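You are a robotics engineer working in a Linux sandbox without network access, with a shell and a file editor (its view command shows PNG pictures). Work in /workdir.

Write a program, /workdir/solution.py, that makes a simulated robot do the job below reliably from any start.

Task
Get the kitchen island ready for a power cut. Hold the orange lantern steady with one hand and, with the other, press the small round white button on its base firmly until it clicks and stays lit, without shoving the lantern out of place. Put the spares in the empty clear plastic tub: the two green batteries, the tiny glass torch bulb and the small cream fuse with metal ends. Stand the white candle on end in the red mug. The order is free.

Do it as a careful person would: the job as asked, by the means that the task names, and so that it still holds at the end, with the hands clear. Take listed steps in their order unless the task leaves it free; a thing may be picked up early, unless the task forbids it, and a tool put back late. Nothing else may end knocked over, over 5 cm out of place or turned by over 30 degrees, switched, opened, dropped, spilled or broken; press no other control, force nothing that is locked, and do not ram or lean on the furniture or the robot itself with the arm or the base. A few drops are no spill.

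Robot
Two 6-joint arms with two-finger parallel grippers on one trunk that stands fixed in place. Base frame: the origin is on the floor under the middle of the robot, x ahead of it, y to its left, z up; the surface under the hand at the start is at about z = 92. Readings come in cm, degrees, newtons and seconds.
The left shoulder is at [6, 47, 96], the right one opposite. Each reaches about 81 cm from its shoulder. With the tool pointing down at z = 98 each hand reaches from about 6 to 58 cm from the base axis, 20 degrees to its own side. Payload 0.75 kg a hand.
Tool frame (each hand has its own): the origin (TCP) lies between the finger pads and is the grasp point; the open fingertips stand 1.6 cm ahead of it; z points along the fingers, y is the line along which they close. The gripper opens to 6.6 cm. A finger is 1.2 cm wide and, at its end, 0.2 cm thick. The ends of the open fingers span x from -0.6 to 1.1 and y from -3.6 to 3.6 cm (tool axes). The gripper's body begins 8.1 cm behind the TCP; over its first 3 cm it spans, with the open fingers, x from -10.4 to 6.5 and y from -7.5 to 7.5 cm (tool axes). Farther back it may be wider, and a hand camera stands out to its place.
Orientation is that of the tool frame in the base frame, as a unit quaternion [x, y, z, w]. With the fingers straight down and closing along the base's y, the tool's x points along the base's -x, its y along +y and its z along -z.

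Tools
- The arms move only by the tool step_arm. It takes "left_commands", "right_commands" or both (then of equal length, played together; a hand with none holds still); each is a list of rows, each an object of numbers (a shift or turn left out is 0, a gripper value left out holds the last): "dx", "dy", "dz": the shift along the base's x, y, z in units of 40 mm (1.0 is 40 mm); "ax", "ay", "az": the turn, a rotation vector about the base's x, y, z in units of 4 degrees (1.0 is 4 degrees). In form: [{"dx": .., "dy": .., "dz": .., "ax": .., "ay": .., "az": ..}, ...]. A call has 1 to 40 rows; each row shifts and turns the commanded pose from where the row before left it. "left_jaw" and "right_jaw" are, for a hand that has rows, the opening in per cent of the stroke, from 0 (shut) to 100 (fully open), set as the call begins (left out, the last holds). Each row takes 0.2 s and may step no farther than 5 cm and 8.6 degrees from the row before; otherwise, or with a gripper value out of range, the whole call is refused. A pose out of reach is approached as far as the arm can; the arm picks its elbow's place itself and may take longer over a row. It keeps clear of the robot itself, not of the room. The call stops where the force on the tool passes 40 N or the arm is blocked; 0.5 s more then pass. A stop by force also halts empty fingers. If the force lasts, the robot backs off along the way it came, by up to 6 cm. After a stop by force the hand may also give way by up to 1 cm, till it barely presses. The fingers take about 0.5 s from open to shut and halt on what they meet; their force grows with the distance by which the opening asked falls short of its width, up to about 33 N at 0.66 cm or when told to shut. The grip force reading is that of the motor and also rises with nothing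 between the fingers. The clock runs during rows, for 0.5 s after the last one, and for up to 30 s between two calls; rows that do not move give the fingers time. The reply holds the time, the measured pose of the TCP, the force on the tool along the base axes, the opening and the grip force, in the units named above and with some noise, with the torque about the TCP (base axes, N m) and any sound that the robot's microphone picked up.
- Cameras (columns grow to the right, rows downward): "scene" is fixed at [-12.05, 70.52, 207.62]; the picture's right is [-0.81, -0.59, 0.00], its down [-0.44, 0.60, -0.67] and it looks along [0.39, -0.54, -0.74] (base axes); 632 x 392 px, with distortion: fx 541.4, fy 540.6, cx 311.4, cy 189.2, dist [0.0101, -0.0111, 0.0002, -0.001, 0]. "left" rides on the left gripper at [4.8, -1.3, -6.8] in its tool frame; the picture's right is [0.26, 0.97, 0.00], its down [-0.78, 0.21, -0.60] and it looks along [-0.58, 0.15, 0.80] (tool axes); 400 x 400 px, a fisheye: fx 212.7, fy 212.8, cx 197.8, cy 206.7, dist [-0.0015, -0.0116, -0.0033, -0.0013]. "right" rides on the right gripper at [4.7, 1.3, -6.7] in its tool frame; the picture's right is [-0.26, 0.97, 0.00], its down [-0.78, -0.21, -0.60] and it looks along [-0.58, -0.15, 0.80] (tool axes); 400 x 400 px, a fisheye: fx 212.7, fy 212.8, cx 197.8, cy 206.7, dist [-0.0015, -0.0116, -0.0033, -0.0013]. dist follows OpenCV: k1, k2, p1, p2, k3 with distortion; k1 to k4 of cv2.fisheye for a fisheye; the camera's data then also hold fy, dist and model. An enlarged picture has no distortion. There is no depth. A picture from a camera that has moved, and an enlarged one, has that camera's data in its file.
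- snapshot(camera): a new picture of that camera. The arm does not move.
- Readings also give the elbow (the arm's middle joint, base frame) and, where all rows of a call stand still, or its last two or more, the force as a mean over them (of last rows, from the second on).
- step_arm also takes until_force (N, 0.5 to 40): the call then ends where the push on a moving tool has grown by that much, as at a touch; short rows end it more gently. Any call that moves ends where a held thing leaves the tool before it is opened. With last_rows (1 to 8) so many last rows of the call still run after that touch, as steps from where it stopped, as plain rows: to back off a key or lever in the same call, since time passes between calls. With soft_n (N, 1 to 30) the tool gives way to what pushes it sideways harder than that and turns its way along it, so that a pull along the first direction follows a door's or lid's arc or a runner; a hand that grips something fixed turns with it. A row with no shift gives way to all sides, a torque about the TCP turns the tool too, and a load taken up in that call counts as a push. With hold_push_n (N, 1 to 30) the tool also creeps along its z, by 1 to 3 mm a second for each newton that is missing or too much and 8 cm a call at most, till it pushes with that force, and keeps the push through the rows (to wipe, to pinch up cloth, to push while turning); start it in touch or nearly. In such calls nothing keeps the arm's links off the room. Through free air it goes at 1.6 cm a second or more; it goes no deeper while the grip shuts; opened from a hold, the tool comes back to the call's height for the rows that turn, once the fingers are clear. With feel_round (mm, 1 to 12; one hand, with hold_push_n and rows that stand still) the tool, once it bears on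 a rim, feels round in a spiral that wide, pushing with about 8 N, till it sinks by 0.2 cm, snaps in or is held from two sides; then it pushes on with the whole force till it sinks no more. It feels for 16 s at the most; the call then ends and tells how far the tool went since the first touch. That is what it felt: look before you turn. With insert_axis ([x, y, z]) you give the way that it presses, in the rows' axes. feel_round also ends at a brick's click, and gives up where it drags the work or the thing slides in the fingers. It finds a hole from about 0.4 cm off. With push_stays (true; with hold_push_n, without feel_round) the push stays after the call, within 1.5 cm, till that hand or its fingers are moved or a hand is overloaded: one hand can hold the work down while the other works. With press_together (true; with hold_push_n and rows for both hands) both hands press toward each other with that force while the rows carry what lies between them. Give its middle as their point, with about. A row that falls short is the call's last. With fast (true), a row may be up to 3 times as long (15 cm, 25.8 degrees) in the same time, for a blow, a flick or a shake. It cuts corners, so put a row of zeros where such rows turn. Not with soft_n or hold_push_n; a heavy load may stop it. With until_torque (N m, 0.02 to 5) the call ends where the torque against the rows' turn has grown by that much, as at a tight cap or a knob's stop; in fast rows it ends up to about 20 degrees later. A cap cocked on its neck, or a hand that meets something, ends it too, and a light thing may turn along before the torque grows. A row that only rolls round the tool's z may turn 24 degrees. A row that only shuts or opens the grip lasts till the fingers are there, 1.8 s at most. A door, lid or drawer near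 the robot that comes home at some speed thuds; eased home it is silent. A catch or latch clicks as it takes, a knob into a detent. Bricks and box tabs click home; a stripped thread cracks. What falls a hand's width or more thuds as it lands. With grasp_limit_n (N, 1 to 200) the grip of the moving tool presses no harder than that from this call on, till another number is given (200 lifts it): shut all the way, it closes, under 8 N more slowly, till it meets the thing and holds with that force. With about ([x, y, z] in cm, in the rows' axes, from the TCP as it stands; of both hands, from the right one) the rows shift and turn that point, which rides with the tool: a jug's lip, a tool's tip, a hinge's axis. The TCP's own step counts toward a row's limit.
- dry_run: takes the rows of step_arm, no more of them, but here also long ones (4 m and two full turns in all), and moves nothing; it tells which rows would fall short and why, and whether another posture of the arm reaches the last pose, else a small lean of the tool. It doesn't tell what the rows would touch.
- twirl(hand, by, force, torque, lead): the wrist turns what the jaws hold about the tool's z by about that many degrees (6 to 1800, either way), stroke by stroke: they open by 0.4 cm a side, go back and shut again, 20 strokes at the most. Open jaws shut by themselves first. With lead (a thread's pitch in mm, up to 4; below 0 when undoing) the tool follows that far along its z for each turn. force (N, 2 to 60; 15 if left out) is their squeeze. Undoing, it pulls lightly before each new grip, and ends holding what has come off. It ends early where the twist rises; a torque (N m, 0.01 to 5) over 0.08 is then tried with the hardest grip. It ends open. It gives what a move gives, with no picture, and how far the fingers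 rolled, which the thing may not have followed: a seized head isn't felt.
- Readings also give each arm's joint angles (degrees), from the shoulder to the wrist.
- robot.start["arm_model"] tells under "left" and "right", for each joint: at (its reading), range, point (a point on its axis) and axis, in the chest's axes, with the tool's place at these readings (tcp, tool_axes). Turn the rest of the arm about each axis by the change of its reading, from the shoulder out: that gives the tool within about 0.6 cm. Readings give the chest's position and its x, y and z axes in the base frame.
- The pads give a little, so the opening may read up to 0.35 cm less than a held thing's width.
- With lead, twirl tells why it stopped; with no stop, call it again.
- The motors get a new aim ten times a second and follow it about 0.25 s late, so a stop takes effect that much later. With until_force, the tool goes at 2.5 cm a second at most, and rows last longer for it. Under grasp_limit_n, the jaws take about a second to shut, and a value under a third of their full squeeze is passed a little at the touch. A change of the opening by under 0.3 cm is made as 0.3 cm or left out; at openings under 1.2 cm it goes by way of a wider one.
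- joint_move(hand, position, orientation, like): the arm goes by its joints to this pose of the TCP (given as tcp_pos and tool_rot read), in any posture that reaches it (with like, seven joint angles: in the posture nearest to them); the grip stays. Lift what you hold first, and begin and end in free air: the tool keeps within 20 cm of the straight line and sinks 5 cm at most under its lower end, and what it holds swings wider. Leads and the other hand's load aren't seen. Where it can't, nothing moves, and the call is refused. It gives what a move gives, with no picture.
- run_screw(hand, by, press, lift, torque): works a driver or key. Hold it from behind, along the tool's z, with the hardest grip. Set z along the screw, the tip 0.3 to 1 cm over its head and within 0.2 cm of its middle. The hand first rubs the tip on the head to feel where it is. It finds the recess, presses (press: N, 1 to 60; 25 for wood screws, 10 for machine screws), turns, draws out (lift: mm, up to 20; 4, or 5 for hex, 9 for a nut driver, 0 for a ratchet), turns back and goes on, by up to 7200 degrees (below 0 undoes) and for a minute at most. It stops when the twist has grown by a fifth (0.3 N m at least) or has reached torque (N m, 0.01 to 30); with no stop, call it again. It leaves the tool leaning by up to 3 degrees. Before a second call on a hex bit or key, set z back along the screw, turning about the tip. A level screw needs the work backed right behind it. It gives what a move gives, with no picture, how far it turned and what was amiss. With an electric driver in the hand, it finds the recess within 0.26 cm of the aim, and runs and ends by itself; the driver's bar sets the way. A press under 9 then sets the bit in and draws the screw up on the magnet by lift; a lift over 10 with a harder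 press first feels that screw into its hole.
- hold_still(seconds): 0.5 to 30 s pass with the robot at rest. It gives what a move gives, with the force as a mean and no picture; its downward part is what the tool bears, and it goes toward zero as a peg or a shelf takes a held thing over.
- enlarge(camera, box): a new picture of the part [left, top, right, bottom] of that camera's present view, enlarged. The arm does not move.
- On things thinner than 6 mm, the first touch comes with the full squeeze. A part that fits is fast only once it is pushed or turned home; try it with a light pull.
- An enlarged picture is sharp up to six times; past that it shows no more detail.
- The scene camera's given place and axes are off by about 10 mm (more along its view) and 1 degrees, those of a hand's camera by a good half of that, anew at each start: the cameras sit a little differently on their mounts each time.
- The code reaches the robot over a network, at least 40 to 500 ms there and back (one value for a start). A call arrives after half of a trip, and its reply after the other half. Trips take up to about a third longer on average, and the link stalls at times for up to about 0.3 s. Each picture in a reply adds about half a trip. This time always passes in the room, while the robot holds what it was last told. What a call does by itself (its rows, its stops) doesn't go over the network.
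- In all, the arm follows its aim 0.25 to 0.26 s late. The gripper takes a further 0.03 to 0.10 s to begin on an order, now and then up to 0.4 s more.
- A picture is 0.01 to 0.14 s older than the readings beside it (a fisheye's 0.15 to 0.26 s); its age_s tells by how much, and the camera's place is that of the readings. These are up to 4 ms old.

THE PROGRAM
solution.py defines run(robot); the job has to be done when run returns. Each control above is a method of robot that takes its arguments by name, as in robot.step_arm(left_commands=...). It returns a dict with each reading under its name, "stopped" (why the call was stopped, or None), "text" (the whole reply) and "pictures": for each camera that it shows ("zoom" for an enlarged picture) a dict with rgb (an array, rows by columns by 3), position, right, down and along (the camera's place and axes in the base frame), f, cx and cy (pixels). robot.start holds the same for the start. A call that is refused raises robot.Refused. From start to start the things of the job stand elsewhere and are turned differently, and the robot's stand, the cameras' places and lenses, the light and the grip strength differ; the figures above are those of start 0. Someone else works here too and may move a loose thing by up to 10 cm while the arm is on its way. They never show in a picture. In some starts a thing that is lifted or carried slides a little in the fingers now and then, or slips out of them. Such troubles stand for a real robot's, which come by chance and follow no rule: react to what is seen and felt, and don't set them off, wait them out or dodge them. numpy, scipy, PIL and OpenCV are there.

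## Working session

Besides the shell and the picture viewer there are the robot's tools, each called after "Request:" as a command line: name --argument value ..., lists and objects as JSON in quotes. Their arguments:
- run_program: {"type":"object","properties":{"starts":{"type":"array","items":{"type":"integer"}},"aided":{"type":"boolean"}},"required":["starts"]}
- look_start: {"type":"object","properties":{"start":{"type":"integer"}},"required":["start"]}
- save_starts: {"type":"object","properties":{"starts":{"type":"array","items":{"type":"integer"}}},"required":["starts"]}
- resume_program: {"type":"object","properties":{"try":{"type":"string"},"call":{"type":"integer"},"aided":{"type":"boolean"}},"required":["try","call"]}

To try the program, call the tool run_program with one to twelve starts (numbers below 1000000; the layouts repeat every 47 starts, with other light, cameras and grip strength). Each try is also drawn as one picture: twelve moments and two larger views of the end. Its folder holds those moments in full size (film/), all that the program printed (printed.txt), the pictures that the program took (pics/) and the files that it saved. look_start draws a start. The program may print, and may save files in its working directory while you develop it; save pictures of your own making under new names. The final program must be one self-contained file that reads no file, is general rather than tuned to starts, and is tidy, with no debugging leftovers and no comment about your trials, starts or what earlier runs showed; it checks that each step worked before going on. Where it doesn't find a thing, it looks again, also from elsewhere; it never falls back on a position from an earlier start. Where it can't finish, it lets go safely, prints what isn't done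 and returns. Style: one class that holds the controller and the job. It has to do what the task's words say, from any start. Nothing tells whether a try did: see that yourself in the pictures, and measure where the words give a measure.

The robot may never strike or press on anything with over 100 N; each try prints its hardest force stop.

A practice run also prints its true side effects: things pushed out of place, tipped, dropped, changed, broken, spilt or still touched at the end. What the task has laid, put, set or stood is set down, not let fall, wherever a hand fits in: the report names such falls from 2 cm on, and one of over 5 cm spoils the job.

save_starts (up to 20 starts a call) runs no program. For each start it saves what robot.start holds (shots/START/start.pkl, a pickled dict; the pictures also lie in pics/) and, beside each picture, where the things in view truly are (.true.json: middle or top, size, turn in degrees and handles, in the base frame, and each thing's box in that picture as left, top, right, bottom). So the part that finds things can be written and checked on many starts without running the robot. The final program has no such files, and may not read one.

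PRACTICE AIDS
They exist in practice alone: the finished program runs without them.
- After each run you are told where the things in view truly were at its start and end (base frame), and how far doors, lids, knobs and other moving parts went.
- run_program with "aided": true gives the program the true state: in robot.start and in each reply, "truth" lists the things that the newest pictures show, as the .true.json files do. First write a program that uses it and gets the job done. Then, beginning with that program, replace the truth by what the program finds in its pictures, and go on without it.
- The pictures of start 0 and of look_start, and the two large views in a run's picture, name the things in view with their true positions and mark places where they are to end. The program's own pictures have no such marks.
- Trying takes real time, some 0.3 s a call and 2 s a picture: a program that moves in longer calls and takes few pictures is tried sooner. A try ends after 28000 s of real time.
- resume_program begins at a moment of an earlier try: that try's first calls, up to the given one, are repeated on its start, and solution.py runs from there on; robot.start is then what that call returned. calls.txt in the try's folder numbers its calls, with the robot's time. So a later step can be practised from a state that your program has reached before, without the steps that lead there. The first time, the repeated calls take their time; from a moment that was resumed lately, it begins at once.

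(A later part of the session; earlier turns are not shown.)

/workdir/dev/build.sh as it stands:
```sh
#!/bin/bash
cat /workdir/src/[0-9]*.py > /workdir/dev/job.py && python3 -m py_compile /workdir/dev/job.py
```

Request:
run_program --starts '[20049,215,325,329]' --aided true

```text
start 20049: the program ran to its end; ended at 550 s after 320 calls; force stops 0; side effects: none; picture: runs/060_start20049/film.png
truly, at the start (base frame, cm): wind-up lantern middle [53.0, -18.4, 105.4], turned 172.0 degrees; lantern switch middle [53.9, -12.1, 96.5], slid to -0.0 (shut 0.0, open 0.4); torch battery middle [43.8, 28.9, 95.0], turned -108.0 degrees; food tub middle [53.2, 3.9, 95.5], turned 101.0 degrees; torch battery middle [58.4, 31.1, 95.0], turned 34.0 degrees; torch bulb middle [40.3, 4.1, 92.6], turned -173.0 degrees; cartridge fuse middle [37.9, 11.7, 92.7], turned 164.0 degrees; household candle middle [39.9, -34.9, 93.0], turned -37.0 degrees; red mug middle [56.4, -33.7, 96.5], turned 106.0 degrees; sugar cane stick middle [64.2, 43.0, 93.4], turned -175.0 degrees
truly, at the end (base frame, cm): wind-up lantern middle [52.9, -18.5, 105.4], turned 171.0 degrees; lantern switch middle [54.0, -12.2, 96.5], slid to -0.0 (shut 0.0, open 0.4); torch battery middle [56.0, 5.2, 95.4], turned -105.0 degrees; food tub middle [53.2, 3.9, 95.5], turned 101.0 degrees; torch battery middle [51.6, 5.6, 95.4], turned -25.0 degrees; torch bulb middle [53.0, 0.2, 93.0], turned -154.0 degrees; cartridge fuse middle [56.5, 1.6, 93.1], turned -115.0 degrees; household candle middle [57.1, -35.8, 100.6], turned -30.0 degrees; red mug middle [56.4, -33.7, 96.5], turned 106.0 degrees; lantern crank middle [44.2, -17.0, 95.5], turned to 0.0 degrees (shut 0.0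, open 360.0)
truly, parts that move: lantern switch slides from 0 (shut) to 4 (open) mm: -0 at the start, -0 to 4 on the way, -0 at the end; lantern crank turns from 0 (shut) to 360 (open) degrees: 0 at the start, 0 to 0.1 on the way, 0 at the end; island bowl cupboard left drawer slides from 0 (shut) to 300 (open) mm: 0 at the start, 0 to 0 on the way, 0 at the end; cane mill crank turns from 0 (shut) to 360 (open) degrees: -0 at the start, -0 to -0 on the way, -0 at the end; island bowl cupboard right drawer slides from 0 (shut) to 300 (open) mm: 0 at the start, 0 to 0 on the way, 0 at the end; island gadget cupboard left drawer slides from 0 (shut) to 300 (open) mm: 0 at the start, 0 to 0 on the way, 0 at the end; island gadget cupboard right drawer slides from 0 (shut) to 300 (open) mm: 0 at the start, 0 to 0 on the way, 0 at the end

start 215: the program ran to its end; ended at 652 s after 323 calls; force stops 0; side effects: none; picture: runs/060_start215/film.png
truly, at the start (base frame, cm): wind-up lantern middle [53.0, -18.4, 105.4], turned 172.0 degrees; lantern switch middle [53.9, -12.1, 96.5], slid to -0.0 (shut 0.0, open 0.4); torch battery middle [43.8, 28.9, 95.0], turned -108.0 degrees; food tub middle [53.2, 3.9, 95.5], turned 101.0 degrees; torch battery middle [58.4, 31.1, 95.0], turned 34.0 degrees; torch bulb middle [40.3, 4.1, 92.6], turned -173.0 degrees; cartridge fuse middle [37.9, 11.7, 92.7], turned 164.0 degrees; household candle middle [39.9, -34.9, 93.0], turned -37.0 degrees; red mug middle [56.4, -33.7, 96.5], turned 106.0 degrees; lantern crank middle [44.2, -17.1, 95.5], turned to 0.0 degrees (shut 0.0, open 360.0)
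truly, at the end (base frame, cm): wind-up lantern middle [52.8, -18.7, 105.4], turned 176.0 degrees; lantern switch middle [53.3, -12.4, 96.5], slid to -0.0 (shut 0.0, open 0.4); torch battery middle [51.2, 5.4, 95.4], turned -106.0 degrees; food tub middle [53.2, 3.9, 95.5], turned 101.0 degrees; torch battery middle [56.1, 5.4, 95.4], turned -63.0 degrees; torch bulb middle [56.4, 1.7, 93.0], turned -143.0 degrees; cartridge fuse middle [53.4, -0.4, 93.1], turned 100.0 degrees; household candle middle [57.2, -35.3, 100.6], turned -22.0 degrees; red mug middle [56.4, -33.7, 96.5], turned 106.0 degrees; lantern crank middle [44.0, -18.1, 95.5], turned to -0.0 degrees (shut 0.0, open 360.0)
truly, parts that move: lantern switch slides from 0 (shut) to 4 (open) mm: -0 at the start, -0 to 4 on the way, -0 at the end; lantern crank turns from 0 (shut) to 360 (open) degrees: 0 at the start, 0 to 0 on the way, -0 at the end; island bowl cupboard left drawer slides from 0 (shut) to 300 (open) mm: 0 at the start, 0 to 0 on the way, 0 at the end; cane mill crank turns from 0 (shut) to 360 (open) degrees: -0 at the start, -0 to -0 on the way, -0 at the end; island bowl cupboard right drawer slides from 0 (shut) to 300 (open) mm: 0 at the start, 0 to 0 on the way, 0 at the end; island gadget cupboard left drawer slides from 0 (shut) to 300 (open) mm: 0 at the start, 0 to 0 on the way, 0 at the end

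start 325: the program ran to its end; ended at 680 s after 362 calls; force stops 1, the hardest at 40 N; side effects: none; picture: runs/060_start325/film.png
truly, at the start (base frame, cm): wind-up lantern middle [49.5, -0.6, 105.4], turned 163.0 degrees; lantern switch middle [51.4, 5.5, 96.5], slid to -0.0 (shut 0.0, open 0.4); torch battery middle [33.6, 40.2, 95.0], turned 76.0 degrees; food tub middle [48.6, 19.0, 95.5], turned -176.0 degrees; torch battery middle [47.3, 42.1, 95.0], turned 154.0 degrees; torch bulb middle [32.8, 18.7, 92.6], turned 62.0 degrees; cartridge fuse middle [38.0, 33.5, 92.7], turned -140.0 degrees; household candle middle [33.1, -16.2, 93.0], turned -162.0 degrees; red mug middle [52.3, -35.0, 96.5], turned -62.0 degrees; lantern crank middle [41.0, 2.0, 95.5], turned to 0.0 degrees (shut 0.0, open 360.0); island gadget cupboard right drawer middle [46.8, -51.7, 76.8], slid to 0.0 (shut 0.0, open 30.0); fried plantain piece middle [67.6, -38.4, 93.9], turned 90.0 degrees; coconut piece middle [63.7, 19.3, 93.1], turned 96.0 degrees; coconut piece middle [63.7, 24.7, 93.1], turned 105.0 degrees
truly, at the end (base frame, cm): wind-up lantern middle [49.1, -0.7, 105.4], turned 157.0 degrees; lantern switch middle [51.5, 5.2, 96.5], slid to -0.0 (shut 0.0, open 0.4); torch battery middle [47.3, 21.6, 95.4], turned 87.0 degrees; food tub middle [48.9, 18.9, 95.5], turned -175.0 degrees; torch battery middle [49.3, 17.6, 95.4], turned 177.0 degrees; torch bulb middle [51.9, 16.0, 93.0], turned 142.0 degrees; cartridge fuse middle [51.5, 21.0, 93.1], turned -150.0 degrees; household candle middle [51.5, -33.0, 100.6], turned -128.0 degrees; red mug middle [52.3, -35.0, 96.5], turned -62.0 degrees; juice glass middle [62.0, 40.0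, 96.8], turned 90.0 degrees; sugar cane stick middle [59.2, 58.0, 93.4], turned -176.0 degrees
truly, parts that move: lantern switch slides from 0 (shut) to 4 (open) mm: -0 at the start, -0 to 4 on the way, -0 at the end; lantern crank turns from 0 (shut) to 360 (open) degrees: 0 at the start, -0.5 to 0 on the way, -0.5 at the end; island gadget cupboard right drawer slides from 0 (shut) to 300 (open) mm: 0 at the start, 0 to 0 on the way, 0 at the end; island bowl cupboard right drawer slides from 0 (shut) to 300 (open) mm: 0 at the start, 0 to 0 on the way, 0 at the end; island gadget cupboard left drawer slides from 0 (shut) to 300 (open) mm: 0 at the start, 0 to 0 on the way, 0 at the end; kitchen scale tare button slides from 0 (shut) to 2 (open) mm: -0 at the start, -0 to -0 on the way, -0 at the end; citrus press lever turns from 0 (shut) to 80 (open) degrees: -0 at the start, -0 to -0 on the way, -0 at the end

start 329: the program ran to its end; ended at 793 s after 422 calls; force stops 0; side effects: none; picture: runs/060_start329/film.png
truly, at the start (base frame, cm): wind-up lantern middle [50.4, -5.7, 105.4], turned 166.0 degrees; lantern switch middle [52.0, 0.5, 96.5], slid to -0.0 (shut 0.0, open 0.4); torch battery middle [40.3, 36.5, 95.0], turned -170.0 degrees; food tub middle [48.6, 16.7, 95.5], turned -78.0 degrees; torch battery middle [50.4, 39.7, 95.0], turned 106.0 degrees; torch bulb middle [44.0, 27.0, 92.6], turned -65.0 degrees; cartridge fuse middle [33.8, 26.2, 92.7], turned 15.0 degrees; household candle middle [34.2, -14.4, 93.0], turned -152.0 degrees; red mug middle [41.3, -32.7, 96.5], turned -53.0 degrees; lantern crank middle [41.8, -3.5, 95.5], turned to 0.0 degrees (shut 0.0, open 360.0); island gadget cupboard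 right drawer middle [46.8, -51.7, 76.8], slid to 0.0 (shut 0.0, open 30.0); coconut piece middle [63.7, 19.3, 93.1], turned 96.0 degrees; juice glass middle [63.0, 5.0, 96.8], turned 90.0 degrees; fried plantain piece middle [67.6, -38.4, 93.9], turned 90.0 degrees; coconut piece middle [63.7, 24.7, 93.1], turned 105.0 degrees
truly, at the end (base frame, cm): wind-up lantern middle [50.4, -5.8, 105.4], turned 164.0 degrees; lantern switch middle [52.1, 0.3, 96.5], slid to -0.0 (shut 0.0, open 0.4); torch battery middle [48.0, 14.7, 95.4], turned -7.0 degrees; food tub middle [48.6, 16.6, 95.5], turned -78.0 degrees; torch battery middle [48.3, 18.9, 95.4], turned 1.0 degrees; torch bulb middle [51.1, 18.7, 93.0], turned -163.0 degrees; cartridge fuse middle [51.3, 14.6, 93.1], turned -16.0 degrees; household candle middle [40.3, -31.2, 100.6], turned -143.0 degrees; red mug middle [41.3, -32.7, 96.5], turned -53.0 degrees
truly, parts that move: lantern switch slides from 0 (shut) to 4 (open) mm: -0 at the start, -0 to 4 on the way, -0 at the end; lantern crank turns from 0 (shut) to 360 (open) degrees: 0 at the start, -0.2 to 0 on the way, -0.1 at the end; island gadget cupboard right drawer slides from 0 (shut) to 300 (open) mm: 0 at the start, 0 to 0 on the way, 0 at the end; island gadget cupboard left drawer slides from 0 (shut) to 300 (open) mm: 0 at the start, 0 to 0 on the way, 0 at the end; island bowl cupboard right drawer slides from 0 (shut) to 300 (open) mm: 0 at the start, 0 to 0 on the way, 0 at the end; citrus press lever turns from 0 (shut) to 80 (open) degrees: -0 at the start, -0 to -0 on the way, -0 at the end
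```

```bash
cd /workdir; cp dev/job.py solution.py; for d in runs/060_*; do echo == $d; grep -E "FORGET|FOUND|SETBACK|STOPPED|detect (tub|mug)|done" $d/log.txt | cut -c1-150; done
```

```text
== runs/060_start20049
  36     68s SETBACK the fuse does not show where it was
 196    330s FORGET tub
 200    338s detect tub None
 205    351s detect tub ('tub(53.5,4.5,0.0,-171)', 0.72, 'err(0.3,0.6,88) z3.5 t0')
 205    351s FOUND tub(53.5,4.5,0.0,-171) 0.72 err(0.3,0.6,88) z3.5 t0
 205    351s FORGET mug
 209    360s detect mug ('mug(57.5,-34.9,0.0,106)', 0.43, 'err(0.6,0.7,-0) z4.5 t0')
 209    360s FOUND mug(57.5,-34.9,0.0,106) 0.43 err(0.6,0.7,-0) z4.5 t0
 209    360s FORGET tub
 213    368s detect tub ('tub(53.5,4.5,0.0,15)', 0.62, 'err(0.3,0.6,-86) z3.5 t0')
 213    368s FOUND tub(53.5,4.5,0.0,15) 0.62 err(0.3,0.6,-86) z3.5 t0
 213    368s SETBACK test
The job is done.
== runs/060_start215
  87    186s SETBACK the battery does not show where it was
 196    395s FORGET tub
 200    404s detect tub ('tub(52.9,4.5,0.0,-170)', 0.62, 'err(-0.3,0.6,89) z3.5 t0')
 200    404s FOUND tub(52.9,4.5,0.0,-170) 0.62 err(-0.3,0.6,89) z3.5 t0
 200    404s FORGET mug
 204    411s detect mug ('mug(57.0,-35.0,0.0,104)', 0.47, 'err(0.1,0.6,-2) z4.5 t0')
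 204    411s FOUND mug(57.0,-35.0,0.0,104) 0.47 err(0.1,0.6,-2) z4.5 t0
 204    411s FORGET tub
 208    420s detect tub ('tub(52.9,4.3,0.0,6)', 0.5, 'err(-0.3,0.4,-95) z3.5 t0')
 208    420s FOUND tub(52.9,4.3,0.0,6) 0.5 err(-0.3,0.4,-95) z3.5 t0
 208    420s SETBACK test
The job is done.
== runs/060_start325
  86    167s SETBACK the tub does not show where it was
  92    177s  detect tub ('tub(49.6,19.1,0.0,-174)', 0.63, 'err(0.9,-0.0,2) z3.5 t0')
 137    260s SETBACK the battery does not show where it was
 237    424s FORGET tub
 241    432s detect tub ('tub(49.7,19.0,0.0,3)', 0.63, 'err(0.8,0.1,178) z3.5 t0')
 241    432s FOUND tub(49.7,19.0,0.0,3) 0.63 err(0.8,0.1,178) z3.5 t0
 241    432s FORGET mug
 245    438s detect mug ('mug(51.7,-33.3,0.0,-60)', 0.44, 'err(0.3,-0.0,2) z4.5 t0')
 245    438s FOUND mug(51.7,-33.3,0.0,-60) 0.44 err(0.3,-0.0,2) z4.5 t0
 245    438s FORGET tub
 249    446s detect tub ('tub(49.3,19.0,0.0,90)', 0.64, 'err(0.4,0.1,-95) z3.5 t0')
 249    446s FOUND tub(49.3,19.0,0.0,90) 0.64 err(0.4,0.1,-95) z3.5 t0
 249    446s SETBACK test
   STOPPED 337 stopped in row 2 (right hand): the force on the tool passed its limit at 40 N (the readings are from after the stop); the commanded pos
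 337    637s SETBACK the right arm was stopped: stopped in row 2 (right hand): the force on the tool passed its limit at 40 N (the readings are from a
The job is done.
== runs/060_start329
   STOPPED 99 stopped in row 3 (left hand): the held thing left the tool; the commanded pose is now the measured one
  99    188s SETBACK the left arm was stopped: stopped in row 3 (left hand): the held thing left the tool; the commanded pose is now the measured one
 101    192s SETBACK the battery has slipped out of the left hand
 158    301s SETBACK the battery has to be gripped anew
 203    383s SETBACK the candle does not show where it was
 248    467s FORGET tub
 253    474s detect tub None
 258    489s detect tub None
 269    503s detect tub ('tub(49.8,15.8,0.0,-80)', 0.71, 'err(1.2,-0.8,-2) z3.5 t0')
 269    503s FOUND tub(49.8,15.8,0.0,-80) 0.71 err(1.2,-0.8,-2) z3.5 t0
 269    503s FORGET mug
 273    511s detect mug ('mug(40.3,-32.2,0.0,-53)', 0.44, 'err(0.1,-1.0,0) z4.5 t0')
 273    511s FOUND mug(40.3,-32.2,0.0,-53) 0.44 err(0.1,-1.0,0) z4.5 t0
 273    511s FORGET tub
 278    520s detect tub None
 283    534s detect tub ('tub(49.8,15.7,0.0,-169)', 0.69, 'err(1.2,-0.9,-91) z3.5 t0')
 283    534s FOUND tub(49.8,15.7,0.0,-169) 0.69 err(1.2,-0.9,-91) z3.5 t0
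 283    534s SETBACK test
 300    572s SETBACK the right arm cannot move straight there
The job is done.
```

```bash
cd /workdir; bash dev/build.sh; cp dev/job.py solution.py; md5sum solution.py; python3 -c "import solution; print('ok')"; awk 'length>120' solution.py | wc -l; grep -n -E "^import|^from|open\(|pickle|truth" solution.py
```

```text
ffdb635a2ff37072f667956c5b1432aa  solution.py
ok
0
10:from types import SimpleNamespace
12:import cv2
13:import numpy as np
14:from scipy.optimize import least_squares
15:from scipy.spatial.transform import Rotation
```

Request:
run_program --starts '[20058,20059,20060,20061,20062,20063,20064,20065,20066,20067,20068,20096]'

```text
start 20058: the program ran to its end; ended at 636 s after 319 calls; force stops 0; side effects: none; picture: runs/061_start20058/film.png
truly, at the start (base frame, cm): wind-up lantern middle [55.2, -13.7, 105.4], turned 6.0 degrees; lantern switch middle [55.8, -20.0, 96.5], slid to -0.0 (shut 0.0, open 0.4); torch battery middle [50.2, 48.9, 95.0], turned 85.0 degrees; food tub middle [59.1, 18.6, 95.5], turned 108.0 degrees; torch battery middle [62.9, 43.7, 95.0], turned -119.0 degrees; cartridge fuse middle [55.0, 38.2, 92.7], turned 20.0 degrees; household candle middle [44.7, 1.1, 93.0], turned 178.0 degrees; red mug middle [52.4, -29.2, 96.5], turned -75.0 degrees
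truly, at the end (base frame, cm): wind-up lantern middle [55.1, -14.1, 105.4], turned 8.0 degrees; lantern switch middle [56.0, -20.4, 96.5], slid to -0.0 (shut 0.0, open 0.4); torch battery middle [61.4, 22.1, 95.4], turned 140.0 degrees; food tub middle [59.2, 19.0, 95.5], turned 109.0 degrees; torch battery middle [56.8, 19.8, 95.4], turned -138.0 degrees; torch bulb middle [60.9, 16.5, 93.0], turned -139.0 degrees; cartridge fuse middle [61.9, 17.3, 93.1], turned 40.0 degrees; household candle middle [52.1, -27.1, 100.6], turned -115.0 degrees; red mug middle [52.4, -29.2, 96.5], turned -75.0 degrees
truly, parts that move: lantern switch slides from 0 (shut) to 4 (open) mm: -0 at the start, -0 to 4 on the way, -0 at the end; island bowl cupboard right drawer slides from 0 (shut) to 300 (open) mm: 0 at the start, 0 to 0 on the way, 0 at the end; lantern crank turns from 0 (shut) to 360 (open) degrees: 0 at the start, -0.1 to 0 on the way, -0.1 at the end; island gadget cupboard left drawer slides from 0 (shut) to 300 (open) mm: 0 at the start, 0 to 0 on the way, 0 at the end; island gadget cupboard right drawer slides from 0 (shut) to 300 (open) mm: 0 at the start, 0 to 0 on the way, 0 at the end
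Setback: the right arm cannot move straight there.
The job is done.

start 20059: the program ran to its end; ended at 663 s after 285 calls; force stops 0; side effects: none; picture: runs/061_start20059/film.png
truly, at the start (base frame, cm): wind-up lantern middle [49.7, 0.3, 105.4], turned 177.0 degrees; lantern switch middle [50.0, 6.6, 96.5], slid to -0.0 (shut 0.0, open 0.4); torch battery middle [51.5, 42.8, 95.0], turned -89.0 degrees; food tub middle [54.5, 14.9, 95.5], turned -10.0 degrees; torch battery middle [49.4, 36.8, 95.0], turned 134.0 degrees; torch bulb middle [43.3, 11.0, 92.6], turned -160.0 degrees; cartridge fuse middle [44.1, 23.7, 92.7], turned 39.0 degrees; household candle middle [36.5, 3.2, 93.0], turned 175.0 degrees; red mug middle [44.2, -28.9, 96.5], turned -133.0 degrees; lantern crank middle [40.8, 0.8, 95.5], turned to 0.0 degrees (shut 0.0, open 360.0); island gadget cupboard right drawer middle [51.8, -46.6, 76.8], slid to 0.0 (shut 0.0, open 30.0)
truly, at the end (base frame, cm): wind-up lantern middle [49.4, 0.2, 105.4], turned 173.0 degrees; lantern switch middle [50.3, 6.4, 96.5], slid to -0.0 (shut 0.0, open 0.4); torch battery middle [51.9, 16.5, 95.4], turned -99.0 degrees; food tub middle [54.5, 14.9, 95.5], turned -10.0 degrees; torch battery middle [55.0, 13.3, 95.4], turned 54.0 degrees; torch bulb middle [57.9, 11.2, 93.0], turned -75.0 degrees; cartridge fuse middle [57.2, 15.9, 93.1], turned 24.0 degrees; household candle middle [46.1, -27.6, 100.6], turned -124.0 degrees; red mug middle [44.2, -28.9, 96.5], turned -133.0 degrees
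truly, parts that move: lantern switch slides from 0 (shut) to 4 (open) mm: -0 at the start, -0 to 4 on the way, -0 at the end; lantern crank turns from 0 (shut) to 360 (open) degrees: 0 at the start, -0.1 to 0 on the way, 0 at the end; island gadget cupboard right drawer slides from 0 (shut) to 300 (open) mm: 0 at the start, 0 to 0 on the way, 0 at the end; island gadget cupboard left drawer slides from 0 (shut) to 300 (open) mm: 0 at the start, 0 to 0 on the way, 0 at the end; island bowl cupboard right drawer slides from 0 (shut) to 300 (open) mm: 0 at the start, 0 to 0 on the way, 0 at the end
The job is done.

start 20060: the program ran to its end; ended at 635 s after 299 calls; force stops 0; side effects: none; picture: runs/061_start20060/film.png
truly, at the start (base frame, cm): wind-up lantern middle [53.4, -26.7, 105.4], turned 3.0 degrees; lantern switch middle [53.8, -33.0, 96.5], slid to -0.0 (shut 0.0, open 0.4); torch battery middle [52.5, 25.7, 95.0], turned 27.0 degrees; food tub middle [55.5, 12.0, 95.5], turned 97.0 degrees; torch battery middle [45.1, 16.6, 95.0], turned 135.0 degrees; torch bulb middle [37.9, 7.8, 92.6], turned -120.0 degrees; cartridge fuse middle [42.2, 4.4, 92.7], turned 11.0 degrees; household candle middle [43.7, -24.9, 93.0], turned 4.0 degrees; red mug middle [42.3, -45.2, 96.5], turned 146.0 degrees; sugar cane stick middle [64.2, 43.0, 93.4], turned -176.0 degrees
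truly, at the end (base frame, cm): wind-up lantern middle [53.6, -26.7, 105.4], turned 2.0 degrees; lantern switch middle [53.8, -33.0, 96.5], slid to -0.0 (shut 0.0, open 0.4); torch battery middle [53.8, 13.1, 95.4], turned -7.0 degrees; food tub middle [55.5, 12.0, 95.5], turned 97.0 degrees; torch battery middle [55.2, 8.7, 95.4], turned 97.0 degrees; torch bulb middle [59.2, 15.4, 93.0], turned -152.0 degrees; cartridge fuse middle [57.5, 12.2, 93.1], turned 18.0 degrees; household candle middle [44.3, -47.5, 100.6], turned -165.0 degrees; red mug middle [42.3, -45.2, 96.5], turned 146.0 degrees
truly, parts that move: lantern switch slides from 0 (shut) to 4 (open) mm: -0 at the start, -0 to 4 on the way, -0 at the end; island bowl cupboard right drawer slides from 0 (shut) to 300 (open) mm: 0 at the start, 0 to 0 on the way, 0 at the end; island bowl cupboard left drawer slides from 0 (shut) to 300 (open) mm: 0 at the start, 0 to 0 on the way, 0 at the end; lantern crank turns from 0 (shut) to 360 (open) degrees: 0 at the start, -0.1 to 0 on the way, -0.1 at the end; island gadget cupboard left drawer slides from 0 (shut) to 300 (open) mm: 0 at the start, 0 to 0 on the way, 0 at the end
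The job is done.

start 20061: the program ran to its end; ended at 677 s after 302 calls; force stops 2, the hardest at 40 N; side effects: none; picture: runs/061_start20061/film.png
truly, at the start (base frame, cm): wind-up lantern middle [52.2, -5.3, 105.4], turned -8.0 degrees; lantern switch middle [51.3, -11.6, 96.5], slid to -0.0 (shut 0.0, open 0.4); torch battery middle [43.7, 35.2, 95.0], turned 158.0 degrees; food tub middle [56.8, 18.1, 95.5], turned -104.0 degrees; torch battery middle [51.4, 30.0, 95.0], turned 103.0 degrees; torch bulb middle [44.0, 4.7, 92.6], turned 165.0 degrees; cartridge fuse middle [45.8, 20.7, 92.7], turned 23.0 degrees; household candle middle [47.9, -22.8, 93.0], turned -85.0 degrees; red mug middle [45.4, -33.7, 96.5], turned -47.0 degrees
truly, at the end (base frame, cm): wind-up lantern middle [52.2, -5.4, 105.4], turned -9.0 degrees; lantern switch middle [51.2, -11.7, 96.5], slid to -0.0 (shut 0.0, open 0.4); torch battery middle [59.5, 18.8, 95.4], turned 135.0 degrees; food tub middle [56.8, 18.1, 95.5], turned -104.0 degrees; torch battery middle [54.7, 20.1, 95.4], turned 93.0 degrees; torch bulb middle [57.0, 16.6, 93.0], turned -107.0 degrees; cartridge fuse middle [55.8, 14.1, 93.1], turned -108.0 degrees; household candle middle [44.2, -32.6, 100.6], turned -145.0 degrees; red mug middle [45.4, -33.7, 96.5], turned -47.0 degrees
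truly, parts that move: lantern switch slides from 0 (shut) to 4 (open) mm: -0 at the start, -0 to 4 on the way, -0 at the end; island bowl cupboard right drawer slides from 0 (shut) to 300 (open) mm: 0 at the start, 0 to 0 on the way, 0 at the end; lantern crank turns from 0 (shut) to 360 (open) degrees: 0 at the start, -0.1 to 0 on the way, -0.1 at the end; island gadget cupboard left drawer slides from 0 (shut) to 300 (open) mm: 0 at the start, 0 to 0 on the way, 0 at the end
Setback: the left arm was stopped: stopped in row 5 (left hand): the force on the tool passed its limit at 40 N (the readings are from after the stop); the commanded pose is now the measured one.
Setback: the left arm was stopped: stopped in row 5 (left hand): the force on the tool passed its limit at 40 N (the readings are from after the stop); the commanded pose is now the measured one.
The job is done.

start 20062: the program ran to its end; ended at 585 s after 277 calls; force stops 1, the hardest at 40 N; side effects: none; picture: runs/061_start20062/film.png
truly, at the start (base frame, cm): wind-up lantern middle [67.8, -11.2, 105.4], turned -89.0 degrees; torch battery middle [51.6, 18.8, 95.0], turned 17.0 degrees; food tub middle [65.5, 15.1, 95.5], turned -11.0 degrees; torch battery middle [63.8, 29.2, 95.0], turned -140.0 degrees; torch bulb middle [52.5, 8.1, 92.6], turned -136.0 degrees; cartridge fuse middle [47.9, 29.4, 92.7], turned 166.0 degrees; household candle middle [48.9, -7.7, 93.0], turned 173.0 degrees; red mug middle [49.4, -33.9, 96.5], turned -155.0 degrees
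truly, at the end (base frame, cm): wind-up lantern middle [66.8, -11.3, 105.4], turned -93.0 degrees; lantern switch middle [60.5, -11.0, 96.5], slid to -0.0 (shut 0.0, open 0.4); torch battery middle [63.0, 13.9, 95.4], turned 95.0 degrees; food tub middle [65.5, 15.1, 95.5], turned -11.0 degrees; torch battery middle [63.4, 17.8, 95.4], turned -132.0 degrees; torch bulb middle [66.8, 15.2, 93.0], turned -92.0 degrees; cartridge fuse middle [67.3, 12.8, 93.1], turned 80.0 degrees; household candle middle [51.0, -33.1, 100.6], turned -152.0 degrees; red mug middle [49.4, -33.9, 96.5], turned -155.0 degrees
truly, parts that move: lantern switch slides from 0 (shut) to 4 (open) mm: -0 at the start, -0 to 4 on the way, -0 at the end; island bowl cupboard right drawer slides from 0 (shut) to 300 (open) mm: 0 at the start, 0 to 0 on the way, 0 at the end; island gadget cupboard right drawer slides from 0 (shut) to 300 (open) mm: 0 at the start, 0 to 0 on the way, 0 at the end; lantern crank turns from 0 (shut) to 360 (open) degrees: 0 at the start, -0.2 to 0 on the way, -0.1 at the end; island gadget cupboard left drawer slides from 0 (shut) to 300 (open) mm: 0 at the start, 0 to 0 on the way, 0 at the end; citrus press lever turns from 0 (shut) to 80 (open) degrees: -0 at the start, -0 to -0 on the way, -0 at the end
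Setback: the bulb does not come to rest at the right height.
Setback: the right arm was stopped: stopped in row 8 (right hand): the force on the tool passed its limit at 40 N (the readings are from after the stop); the commanded pose is now the measured one.
The job is done.

start 20063: the program ran to its end; ended at 578 s after 311 calls; force stops 0; side effects: none; picture: runs/061_start20063/film.png
truly, at the start (base frame, cm): wind-up lantern middle [53.6, -20.3, 105.4], turned -83.0 degrees; lantern switch middle [47.3, -21.0, 96.5], slid to -0.0 (shut 0.0, open 0.4); torch battery middle [42.4, 29.9, 95.0], turned 142.0 degrees; food tub middle [53.9, 2.7, 95.5], turned -8.0 degrees; torch battery middle [57.6, 13.8, 95.0], turned -174.0 degrees; torch bulb middle [42.8, 6.5, 92.6], turned 138.0 degrees; cartridge fuse middle [41.7, 13.7, 92.7], turned 50.0 degrees; household candle middle [43.4, -22.3, 93.0], turned 173.0 degrees; red mug middle [49.9, -39.7, 96.5], turned 10.0 degrees; lantern crank middle [54.6, -29.1, 95.5], turned to 0.0 degrees (shut 0.0, open 360.0); sugar cane stick middle [64.2, 43.0, 93.4], turned -176.0 degrees; sugar cane stick middle [67.8, 43.0, 93.4], turned -4.0 degrees; juice glass middle [67.0, -33.0, 96.8], turned 90.0 degrees
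truly, at the end (base frame, cm): wind-up lantern middle [53.6, -20.3, 105.4], turned -83.0 degrees; lantern switch middle [47.3, -21.0, 96.5], slid to -0.0 (shut 0.0, open 0.4); torch battery middle [52.7, 0.1, 95.4], turned 140.0 degrees; food tub middle [53.9, 2.7, 95.5], turned -8.0 degrees; torch battery middle [51.8, 4.5, 95.4], turned -153.0 degrees; torch bulb middle [56.0, 0.5, 93.0], turned 62.0 degrees; cartridge fuse middle [56.4, 3.2, 93.1], turned 82.0 degrees; household candle middle [48.1, -39.7, 100.6], turned -136.0 degrees; red mug middle [49.9, -39.7, 96.5], turned 10.0 degrees; lantern crank middle [54.6, -29.1, 95.5], turned to 0.1 degrees (shut 0.0, open 360.0)
truly, parts that move: lantern switch slides from 0 (shut) to 4 (open) mm: -0 at the start, -0 to 4 on the way, -0 at the end; lantern crank turns from 0 (shut) to 360 (open) degrees: 0 at the start, 0 to 0.1 on the way, 0.1 at the end; island bowl cupboard left drawer slides from 0 (shut) to 300 (open) mm: 0 at the start, 0 to 0 on the way, 0 at the end; island bowl cupboard right drawer slides from 0 (shut) to 300 (open) mm: 0 at the start, 0 to 0 on the way, 0 at the end; island gadget cupboard left drawer slides from 0 (shut) to 300 (open) mm: 0 at the start, 0 to 0 on the way, 0 at the end; citrus press lever turns from 0 (shut) to 80 (open) degrees: -0 at the start, -0 to -0 on the way, -0 at the end
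Setback: the bulb has to be gripped anew.
Setback: the candle does not show where it was.
The job is done.

start 20064: the program ran to its end; ended at 640 s after 301 calls; force stops 0; side effects: none; picture: runs/061_start20064/film.png
truly, at the start (base frame, cm): wind-up lantern middle [49.3, -4.5, 105.4], turned 155.0 degrees; lantern switch middle [52.0, 1.3, 96.5], slid to -0.0 (shut 0.0, open 0.4); torch battery middle [32.3, 24.8, 95.0], turned 59.0 degrees; food tub middle [51.0, 20.0, 95.5], turned -82.0 degrees; torch battery middle [40.9, 41.7, 95.0], turned 67.0 degrees; torch bulb middle [44.5, 7.1, 92.6], turned 61.0 degrees; cartridge fuse middle [40.0, 26.1, 92.7], turned -82.0 degrees; household candle middle [35.8, -2.0, 93.0], turned 178.0 degrees; red mug middle [41.9, -29.9, 96.5], turned 161.0 degrees; lantern crank middle [41.2, -0.8, 95.5], turned to 0.0 degrees (shut 0.0, open 360.0); island gadget cupboard right drawer middle [46.8, -51.7, 76.8], slid to 0.0 (shut 0.0, open 30.0); fried plantain piece middle [67.6, -38.4, 93.9], turned 90.0 degrees
truly, at the end (base frame, cm): wind-up lantern middle [49.0, -4.7, 105.4], turned 156.0 degrees; lantern switch middle [51.6, 1.1, 96.5], slid to -0.0 (shut 0.0, open 0.4); torch battery middle [54.4, 21.2, 95.4], turned 46.0 degrees; food tub middle [51.1, 20.0, 95.5], turned -82.0 degrees; torch battery middle [49.3, 21.9, 94.1], turned -54.0 degrees; torch bulb middle [51.5, 18.7, 93.0], turned 97.0 degrees; cartridge fuse middle [53.8, 16.6, 93.1], turned -89.0 degrees; household candle middle [43.8, -30.5, 100.6], turned -123.0 degrees; red mug middle [41.9, -29.9, 96.5], turned 161.0 degrees; juice glass middle [62.0, 40.0, 96.8], turned 90.0 degrees; sugar cane stick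 middle [59.2, 58.0, 93.4], turned -176.0 degrees
truly, parts that move: lantern switch slides from 0 (shut) to 4 (open) mm: -0 at the start, -0 to 4 on the way, -0 at the end; lantern crank turns from 0 (shut) to 360 (open) degrees: 0 at the start, -0.4 to 0 on the way, -0.4 at the end; island gadget cupboard right drawer slides from 0 (shut) to 300 (open) mm: 0 at the start, 0 to 0 on the way, 0 at the end; island gadget cupboard left drawer slides from 0 (shut) to 300 (open) mm: 0 at the start, 0 to 0 on the way, 0 at the end; island bowl cupboard right drawer slides from 0 (shut) to 300 (open) mm: 0 at the start, 0 to 0 on the way, 0 at the end; citrus press lever turns from 0 (shut) to 80 (open) degrees: -0 at the start, -0 to -0 on the way, -0 at the end
Setback: the battery has slipped out of the left hand.
The job is done.

start 20065: the program ran to its end; ended at 599 s after 289 calls; force stops 0; side effects: none; picture: runs/061_start20065/film.png
truly, at the start (base frame, cm): wind-up lantern middle [49.5, -0.6, 105.4], turned 163.0 degrees; lantern switch middle [51.4, 5.5, 96.5], slid to -0.0 (shut 0.0, open 0.4); torch battery middle [33.6, 40.2, 95.0], turned 76.0 degrees; food tub middle [48.6, 19.0, 95.5], turned -176.0 degrees; torch battery middle [47.3, 42.1, 95.0], turned 154.0 degrees; torch bulb middle [32.8, 18.7, 92.6], turned 62.0 degrees; cartridge fuse middle [38.0, 33.5, 92.7], turned -140.0 degrees; household candle middle [33.1, -16.2, 93.0], turned -162.0 degrees; red mug middle [52.3, -35.0, 96.5], turned -62.0 degrees; lantern crank middle [41.0, 2.0, 95.5], turned to 0.0 degrees (shut 0.0, open 360.0); island gadget cupboard right drawer middle [46.8, -51.7, 76.8], slid to 0.0 (shut 0.0, open 30.0); fried plantain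 piece middle [67.6, -38.4, 93.9], turned 90.0 degrees
truly, at the end (base frame, cm): wind-up lantern middle [48.8, -0.5, 105.4], turned 159.0 degrees; lantern switch middle [51.1, 5.4, 96.5], slid to -0.0 (shut 0.0, open 0.4); torch battery middle [47.4, 21.5, 95.4], turned 44.0 degrees; food tub middle [48.7, 18.9, 95.5], turned -176.0 degrees; torch battery middle [48.3, 18.0, 95.4], turned 123.0 degrees; torch bulb middle [45.2, 15.6, 93.0], turned 100.0 degrees; cartridge fuse middle [51.3, 16.5, 93.1], turned 148.0 degrees; household candle middle [51.9, -33.6, 100.6], turned -125.0 degrees; red mug middle [52.3, -35.0, 96.5], turned -62.0 degrees; juice glass middle [62.0, 40.0, 96.8], turned 90.0 degrees
truly, parts that move: lantern switch slides from 0 (shut) to 4 (open) mm: -0 at the start, -0 to 4 on the way, -0 at the end; lantern crank turns from 0 (shut) to 360 (open) degrees: 0 at the start, -1.2 to 0 on the way, -1 at the end; island gadget cupboard right drawer slides from 0 (shut) to 300 (open) mm: 0 at the start, 0 to 0 on the way, 0 at the end; island gadget cupboard left drawer slides from 0 (shut) to 300 (open) mm: 0 at the start, 0 to 0 on the way, 0 at the end; island bowl cupboard right drawer slides from 0 (shut) to 300 (open) mm: 0 at the start, 0 to 0 on the way, 0 at the end; kitchen scale tare button slides from 0 (shut) to 2 (open) mm: -0 at the start, -0 to -0 on the way, -0 at the end; citrus press lever turns from 0 (shut) to 80 (open) degrees: -0 at the start, -0 to -0 on the way, -0 at the end
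The job is done.

start 20066: the program ran to its end; ended at 462 s after 254 calls; force stops 0; side effects: none; picture: runs/061_start20066/film.png
truly, at the start (base frame, cm): wind-up lantern middle [41.3, -17.6, 105.4], turned -83.0 degrees; lantern switch middle [35.0, -18.4, 96.5], slid to -0.0 (shut 0.0, open 0.4); torch battery middle [36.9, 27.5, 95.0], turned -77.0 degrees; food tub middle [47.7, 8.5, 95.5], turned -180.0 degrees; torch battery middle [37.4, 21.7, 95.0], turned -44.0 degrees; torch bulb middle [48.8, -5.4, 92.6], turned 111.0 degrees; cartridge fuse middle [36.7, 5.5, 92.7], turned -139.0 degrees; household candle middle [36.4, -34.1, 93.0], turned -7.0 degrees; red mug middle [51.5, -44.9, 96.5], turned 63.0 degrees; lantern crank middle [42.4, -26.4, 95.5], turned to 0.0 degrees (shut 0.0, open 360.0); sugar cane stick middle [59.2, 48.0, 93.4], turned -176.0 degrees; sugar cane stick middle [62.8, 48.0, 93.4], turned -4.0 degrees; juice glass middle [62.0, 30.0, 96.8], turned 90.0 degrees; sugar cane stick middle [66.8, 48.0, 93.4], turned -4.0 degrees; juice glass middle [63.0, -5.0, 96.8], turned 90.0 degrees
truly, at the end (base frame, cm): wind-up lantern middle [41.4, -17.6, 105.4], turned -82.0 degrees; lantern switch middle [35.1, -18.4, 96.5], slid to -0.0 (shut 0.0, open 0.4); torch battery middle [47.5, 10.2, 95.4], turned -49.0 degrees; food tub middle [47.7, 8.5, 95.5], turned -180.0 degrees; torch battery middle [46.6, 5.1, 95.4], turned -18.0 degrees; torch bulb middle [49.4, 6.4, 93.0], turned 58.0 degrees; cartridge fuse middle [51.0, 9.3, 93.1], turned -166.0 degrees; household candle middle [51.0, -46.1, 100.6], turned -36.0 degrees; red mug middle [51.5, -44.9, 96.5], turned 63.0 degrees; lantern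 crank middle [42.6, -26.4, 95.5], turned to -0.0 degrees (shut 0.0, open 360.0)
truly, parts that move: lantern switch slides from 0 (shut) to 4 (open) mm: -0 at the start, -0 to 4 on the way, -0 at the end; lantern crank turns from 0 (shut) to 360 (open) degrees: 0 at the start, 0 to 0 on the way, -0 at the end; island bowl cupboard left drawer slides from 0 (shut) to 300 (open) mm: 0 at the start, 0 to 0 on the way, 0 at the end; island bowl cupboard right drawer slides from 0 (shut) to 300 (open) mm: 0 at the start, 0 to 0 on the way, 0 at the end; island gadget cupboard left drawer slides from 0 (shut) to 300 (open) mm: 0 at the start, 0 to 0 on the way, 0 at the end; island gadget cupboard right drawer slides from 0 (shut) to 300 (open) mm: 0 at the start, 0 to 0 on the way, 0 at the end
The job is done.

start 20067: the program ran to its end; ended at 584 s after 283 calls; force stops 0; side effects: none; picture: runs/061_start20067/film.png
truly, at the start (base frame, cm): wind-up lantern middle [48.2, -16.9, 105.4], turned -8.0 degrees; lantern switch middle [47.3, -23.2, 96.5], slid to -0.0 (shut 0.0, open 0.4); torch battery middle [36.5, 29.5, 95.0], turned -56.0 degrees; food tub middle [49.2, 15.8, 95.5], turned -62.0 degrees; torch battery middle [46.2, 35.3, 95.0], turned -11.0 degrees; torch bulb middle [38.7, -9.8, 92.6], turned 37.0 degrees; cartridge fuse middle [36.2, 23.4, 92.7], turned 36.0 degrees; household candle middle [36.8, -24.1, 93.0], turned 172.0 degrees; red mug middle [50.9, -40.7, 96.5], turned 165.0 degrees; sugar cane stick middle [59.2, 48.0, 93.4], turned -176.0 degrees; sugar cane stick middle [62.8, 48.0, 93.4], turned -4.0 degrees; juice glass middle [62.0, 30.0, 96.8], turned 90.0 degrees; juice glass middle [62.0, -28.0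, 96.8], turned 90.0 degrees; sugar cane stick middle [66.8, 48.0, 93.4], turned -4.0 degrees; fried plantain piece middle [67.6, -48.4, 93.9], turned 90.0 degrees; fried plantain piece middle [67.6, -43.6, 93.9], turned 90.0 degrees
truly, at the end (base frame, cm): wind-up lantern middle [48.0, -17.4, 105.4], turned -9.0 degrees; lantern switch middle [46.9, -23.7, 96.5], slid to -0.0 (shut 0.0, open 0.4); torch battery middle [50.2, 16.6, 95.4], turned -152.0 degrees; food tub middle [49.2, 15.8, 95.5], turned -62.0 degrees; torch battery middle [46.7, 15.4, 95.4], turned 21.0 degrees; torch bulb middle [44.4, 17.8, 93.0], turned -44.0 degrees; cartridge fuse middle [52.0, 13.6, 93.1], turned 126.0 degrees; household candle middle [53.0, -41.4, 100.6], turned -135.0 degrees; red mug middle [50.9, -40.7, 96.5], turned 165.0 degrees; sugar cane stick middle [59.2, 48.0, 93.4], turned -176.0 degrees
truly, parts that move: lantern switch slides from 0 (shut) to 4 (open) mm: -0 at the start, -0 to 4 on the way, -0 at the end; lantern crank turns from 0 (shut) to 360 (open) degrees: 0 at the start, 0 to 0 on the way, -0 at the end; island gadget cupboard right drawer slides from 0 (shut) to 300 (open) mm: 0 at the start, 0 to 0 on the way, 0 at the end; cane mill crank turns from 0 (shut) to 360 (open) degrees: -0 at the start, -0 to -0 on the way, -0 at the end; island bowl cupboard left drawer slides from 0 (shut) to 300 (open) mm: 0 at the start, 0 to 0 on the way, 0 at the end; island gadget cupboard left drawer slides from 0 (shut) to 300 (open) mm: 0 at the start, 0 to 0 on the way, 0 at the end; island bowl cupboard right drawer slides from 0 (shut) to 300 (open) mm: 0 at the start, 0 to 0 on the way, 0 at the end; kitchen scale tare button slides from 0 (shut) to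 2 (open) mm: -0 at the start, -0 to -0 on the way, -0 at the end
The job is done.

start 20068: the program ran to its end; ended at 1027 s after 472 calls; force stops 5, the hardest at 40 N; side effects: none; picture: runs/061_start20068/film.png
truly, at the start (base frame, cm): wind-up lantern middle [52.3, -8.0, 105.4], turned 43.0 degrees; lantern switch middle [56.6, -12.7, 96.5], slid to -0.0 (shut 0.0, open 0.4); torch battery middle [44.2, 38.2, 95.0], turned -8.0 degrees; food tub middle [52.3, 9.5, 95.5], turned 2.0 degrees; torch battery middle [53.7, 39.9, 95.0], turned 18.0 degrees; torch bulb middle [50.9, 22.2, 92.6], turned -52.0 degrees; cartridge fuse middle [39.8, 8.3, 92.7], turned -8.0 degrees; household candle middle [40.3, -27.1, 93.0], turned -179.0 degrees; red mug middle [56.3, -34.4, 96.5], turned 163.0 degrees; sugar cane stick middle [64.2, 53.0, 93.4], turned -176.0 degrees; juice glass middle [67.0, 35.0, 96.8], turned 90.0 degrees; sugar cane stick middle [67.8, 53.0, 93.4], turned -4.0 degrees
truly, at the end (base frame, cm): wind-up lantern middle [51.7, -7.3, 105.4], turned 37.0 degrees; lantern switch middle [55.5, -12.4, 96.5], slid to -0.0 (shut 0.0, open 0.4); torch battery middle [51.7, 12.2, 95.4], turned -2.0 degrees; food tub middle [52.3, 9.5, 95.5], turned 2.0 degrees; torch battery middle [50.2, 9.0, 95.4], turned -19.0 degrees; torch bulb middle [53.3, 6.1, 93.0], turned -110.0 degrees; cartridge fuse middle [55.7, 7.5, 93.1], turned -159.0 degrees; household candle middle [58.4, -35.0, 100.6], turned -132.0 degrees; red mug middle [56.3, -34.4, 96.5], turned 163.0 degrees
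truly, parts that move: lantern switch slides from 0 (shut) to 4 (open) mm: -0 at the start, -0 to 4 on the way, -0 at the end; cane mill crank turns from 0 (shut) to 360 (open) degrees: -0 at the start, -0 to -0 on the way, -0 at the end; lantern crank turns from 0 (shut) to 360 (open) degrees: 0 at the start, 0 to 0 on the way, -0 at the end; island gadget cupboard right drawer slides from 0 (shut) to 300 (open) mm: 0 at the start, 0 to 0 on the way, 0 at the end; island gadget cupboard left drawer slides from 0 (shut) to 300 (open) mm: 0 at the start, 0 to 0 on the way, 0 at the end; island bowl cupboard right drawer slides from 0 (shut) to 300 (open) mm: 0 at the start, 0 to 0 on the way, 0 at the end; island bowl cupboard left drawer slides from 0 (shut) to 300 (open) mm: 0 at the start, 0 to 0 on the way, 0 at the end; kitchen scale tare button slides from 0 (shut) to 2 (open) mm: -0 at the start, -0 to -0 on the way, -0 at the end
Setback: the battery does not show where it was.
Setback: the right arm was stopped: stopped in row 8 (right hand): the force on the tool passed its limit at 40 N (the readings are from after the stop); the commanded pose is now the measured one.
Setback: the right arm cannot move straight there.
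Setback: the right arm was stopped: stopped in row 9 (right hand): the force on the tool passed its limit at 40 N (the readings are from after the stop); the commanded pose is now the measured one.
Setback: the right arm was stopped: stopped in row 7 (right hand): the force on the tool passed its limit at 40 N (the readings are from after the stop); the commanded pose is now the measured one.
Setback: the right arm was stopped: stopped in row 7 (right hand): the force on the tool passed its limit at 40 N (the readings are from after the stop); the commanded pose is now the measured one.
Setback: the button does not show.
Setback: the right arm was stopped: stopped in row 7 (right hand): the force on the tool passed its limit at 40 N (the readings are from after the stop); the commanded pose is now the measured one.
Setback: the right arm cannot move straight there.
The job is done.

start 20096: the program ran to its end; ended at 518 s after 268 calls; force stops 0; side effects: none; picture: runs/061_start20096/film.png
truly, at the start (base frame, cm): wind-up lantern middle [53.0, -18.4, 105.4], turned 172.0 degrees; lantern switch middle [53.9, -12.1, 96.5], slid to -0.0 (shut 0.0, open 0.4); torch battery middle [43.8, 28.9, 95.0], turned -108.0 degrees; food tub middle [53.2, 3.9, 95.5], turned 101.0 degrees; torch battery middle [58.4, 31.1, 95.0], turned 34.0 degrees; torch bulb middle [40.3, 4.1, 92.6], turned -173.0 degrees; cartridge fuse middle [37.9, 11.7, 92.7], turned 164.0 degrees; household candle middle [39.9, -34.9, 93.0], turned -37.0 degrees; red mug middle [56.4, -33.7, 96.5], turned 106.0 degrees; lantern crank middle [44.2, -17.1, 95.5], turned to 0.0 degrees (shut 0.0, open 360.0); sugar cane stick middle [64.2, 43.0, 93.4], turned -176.0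 degrees; sugar cane stick middle [67.8, 43.0, 93.4], turned -4.0 degrees; juice glass middle [67.0, -33.0, 96.8], turned 90.0 degrees
truly, at the end (base frame, cm): wind-up lantern middle [53.0, -18.5, 105.4], turned 172.0 degrees; lantern switch middle [53.9, -12.2, 96.5], slid to -0.0 (shut 0.0, open 0.4); torch battery middle [52.7, 0.5, 95.4], turned -125.0 degrees; food tub middle [53.2, 3.9, 95.5], turned 101.0 degrees; torch battery middle [51.6, 5.6, 95.4], turned -77.0 degrees; torch bulb middle [53.5, 2.7, 92.9], turned 62.0 degrees; cartridge fuse middle [56.1, 2.8, 93.1], turned 63.0 degrees; household candle middle [57.2, -35.7, 100.6], turned -25.0 degrees; red mug middle [56.4, -33.7, 96.5], turned 105.0 degrees; lantern crank middle [44.2, -17.3, 95.5], turned to -0.0 degrees (shut 0.0, open 360.0)
truly, parts that move: lantern switch slides from 0 (shut) to 4 (open) mm: -0 at the start, -0 to 4 on the way, -0 at the end; lantern crank turns from 0 (shut) to 360 (open) degrees: 0 at the start, 0 to 0 on the way, -0 at the end; island bowl cupboard left drawer slides from 0 (shut) to 300 (open) mm: 0 at the start, 0 to 0 on the way, 0 at the end; island bowl cupboard right drawer slides from 0 (shut) to 300 (open) mm: 0 at the start, 0 to 0 on the way, 0 at the end; island gadget cupboard left drawer slides from 0 (shut) to 300 (open) mm: 0 at the start, 0 to 0 on the way, 0 at the end; island gadget cupboard right drawer slides from 0 (shut) to 300 (open) mm: 0 at the start, 0 to 0 on the way, 0 at the end
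The job is done.
```

```bash
cd /workdir; md5sum solution.py runs/061_start20068/solution.py; cp solution.py dev/final_v3.py; python3 - <<'E'
import cv2,numpy as np,glob
ims=[]
for d in sorted(glob.glob('runs/061_*')):
    f=sorted(glob.glob(d+'/film/*.png'))[-1]; p=cv2.resize(cv2.imread(f),(500,310),interpolation=cv2.INTER_AREA)
    ims.append(cv2.putText(p,d[-5:],(4,20),0,0.7,(0,255,0),2))
cv2.imwrite('/tmp/b.png',np.vstack([np.hstack(ims[i:i+3]) for i in range(0,12,3)]))
E
grep -n -i "stop" runs/061_start20068/calls.txt | head
```

```text
ffdb635a2ff37072f667956c5b1432aa  solution.py
ffdb635a2ff37072f667956c5b1432aa  runs/061_start20068/solution.py
```

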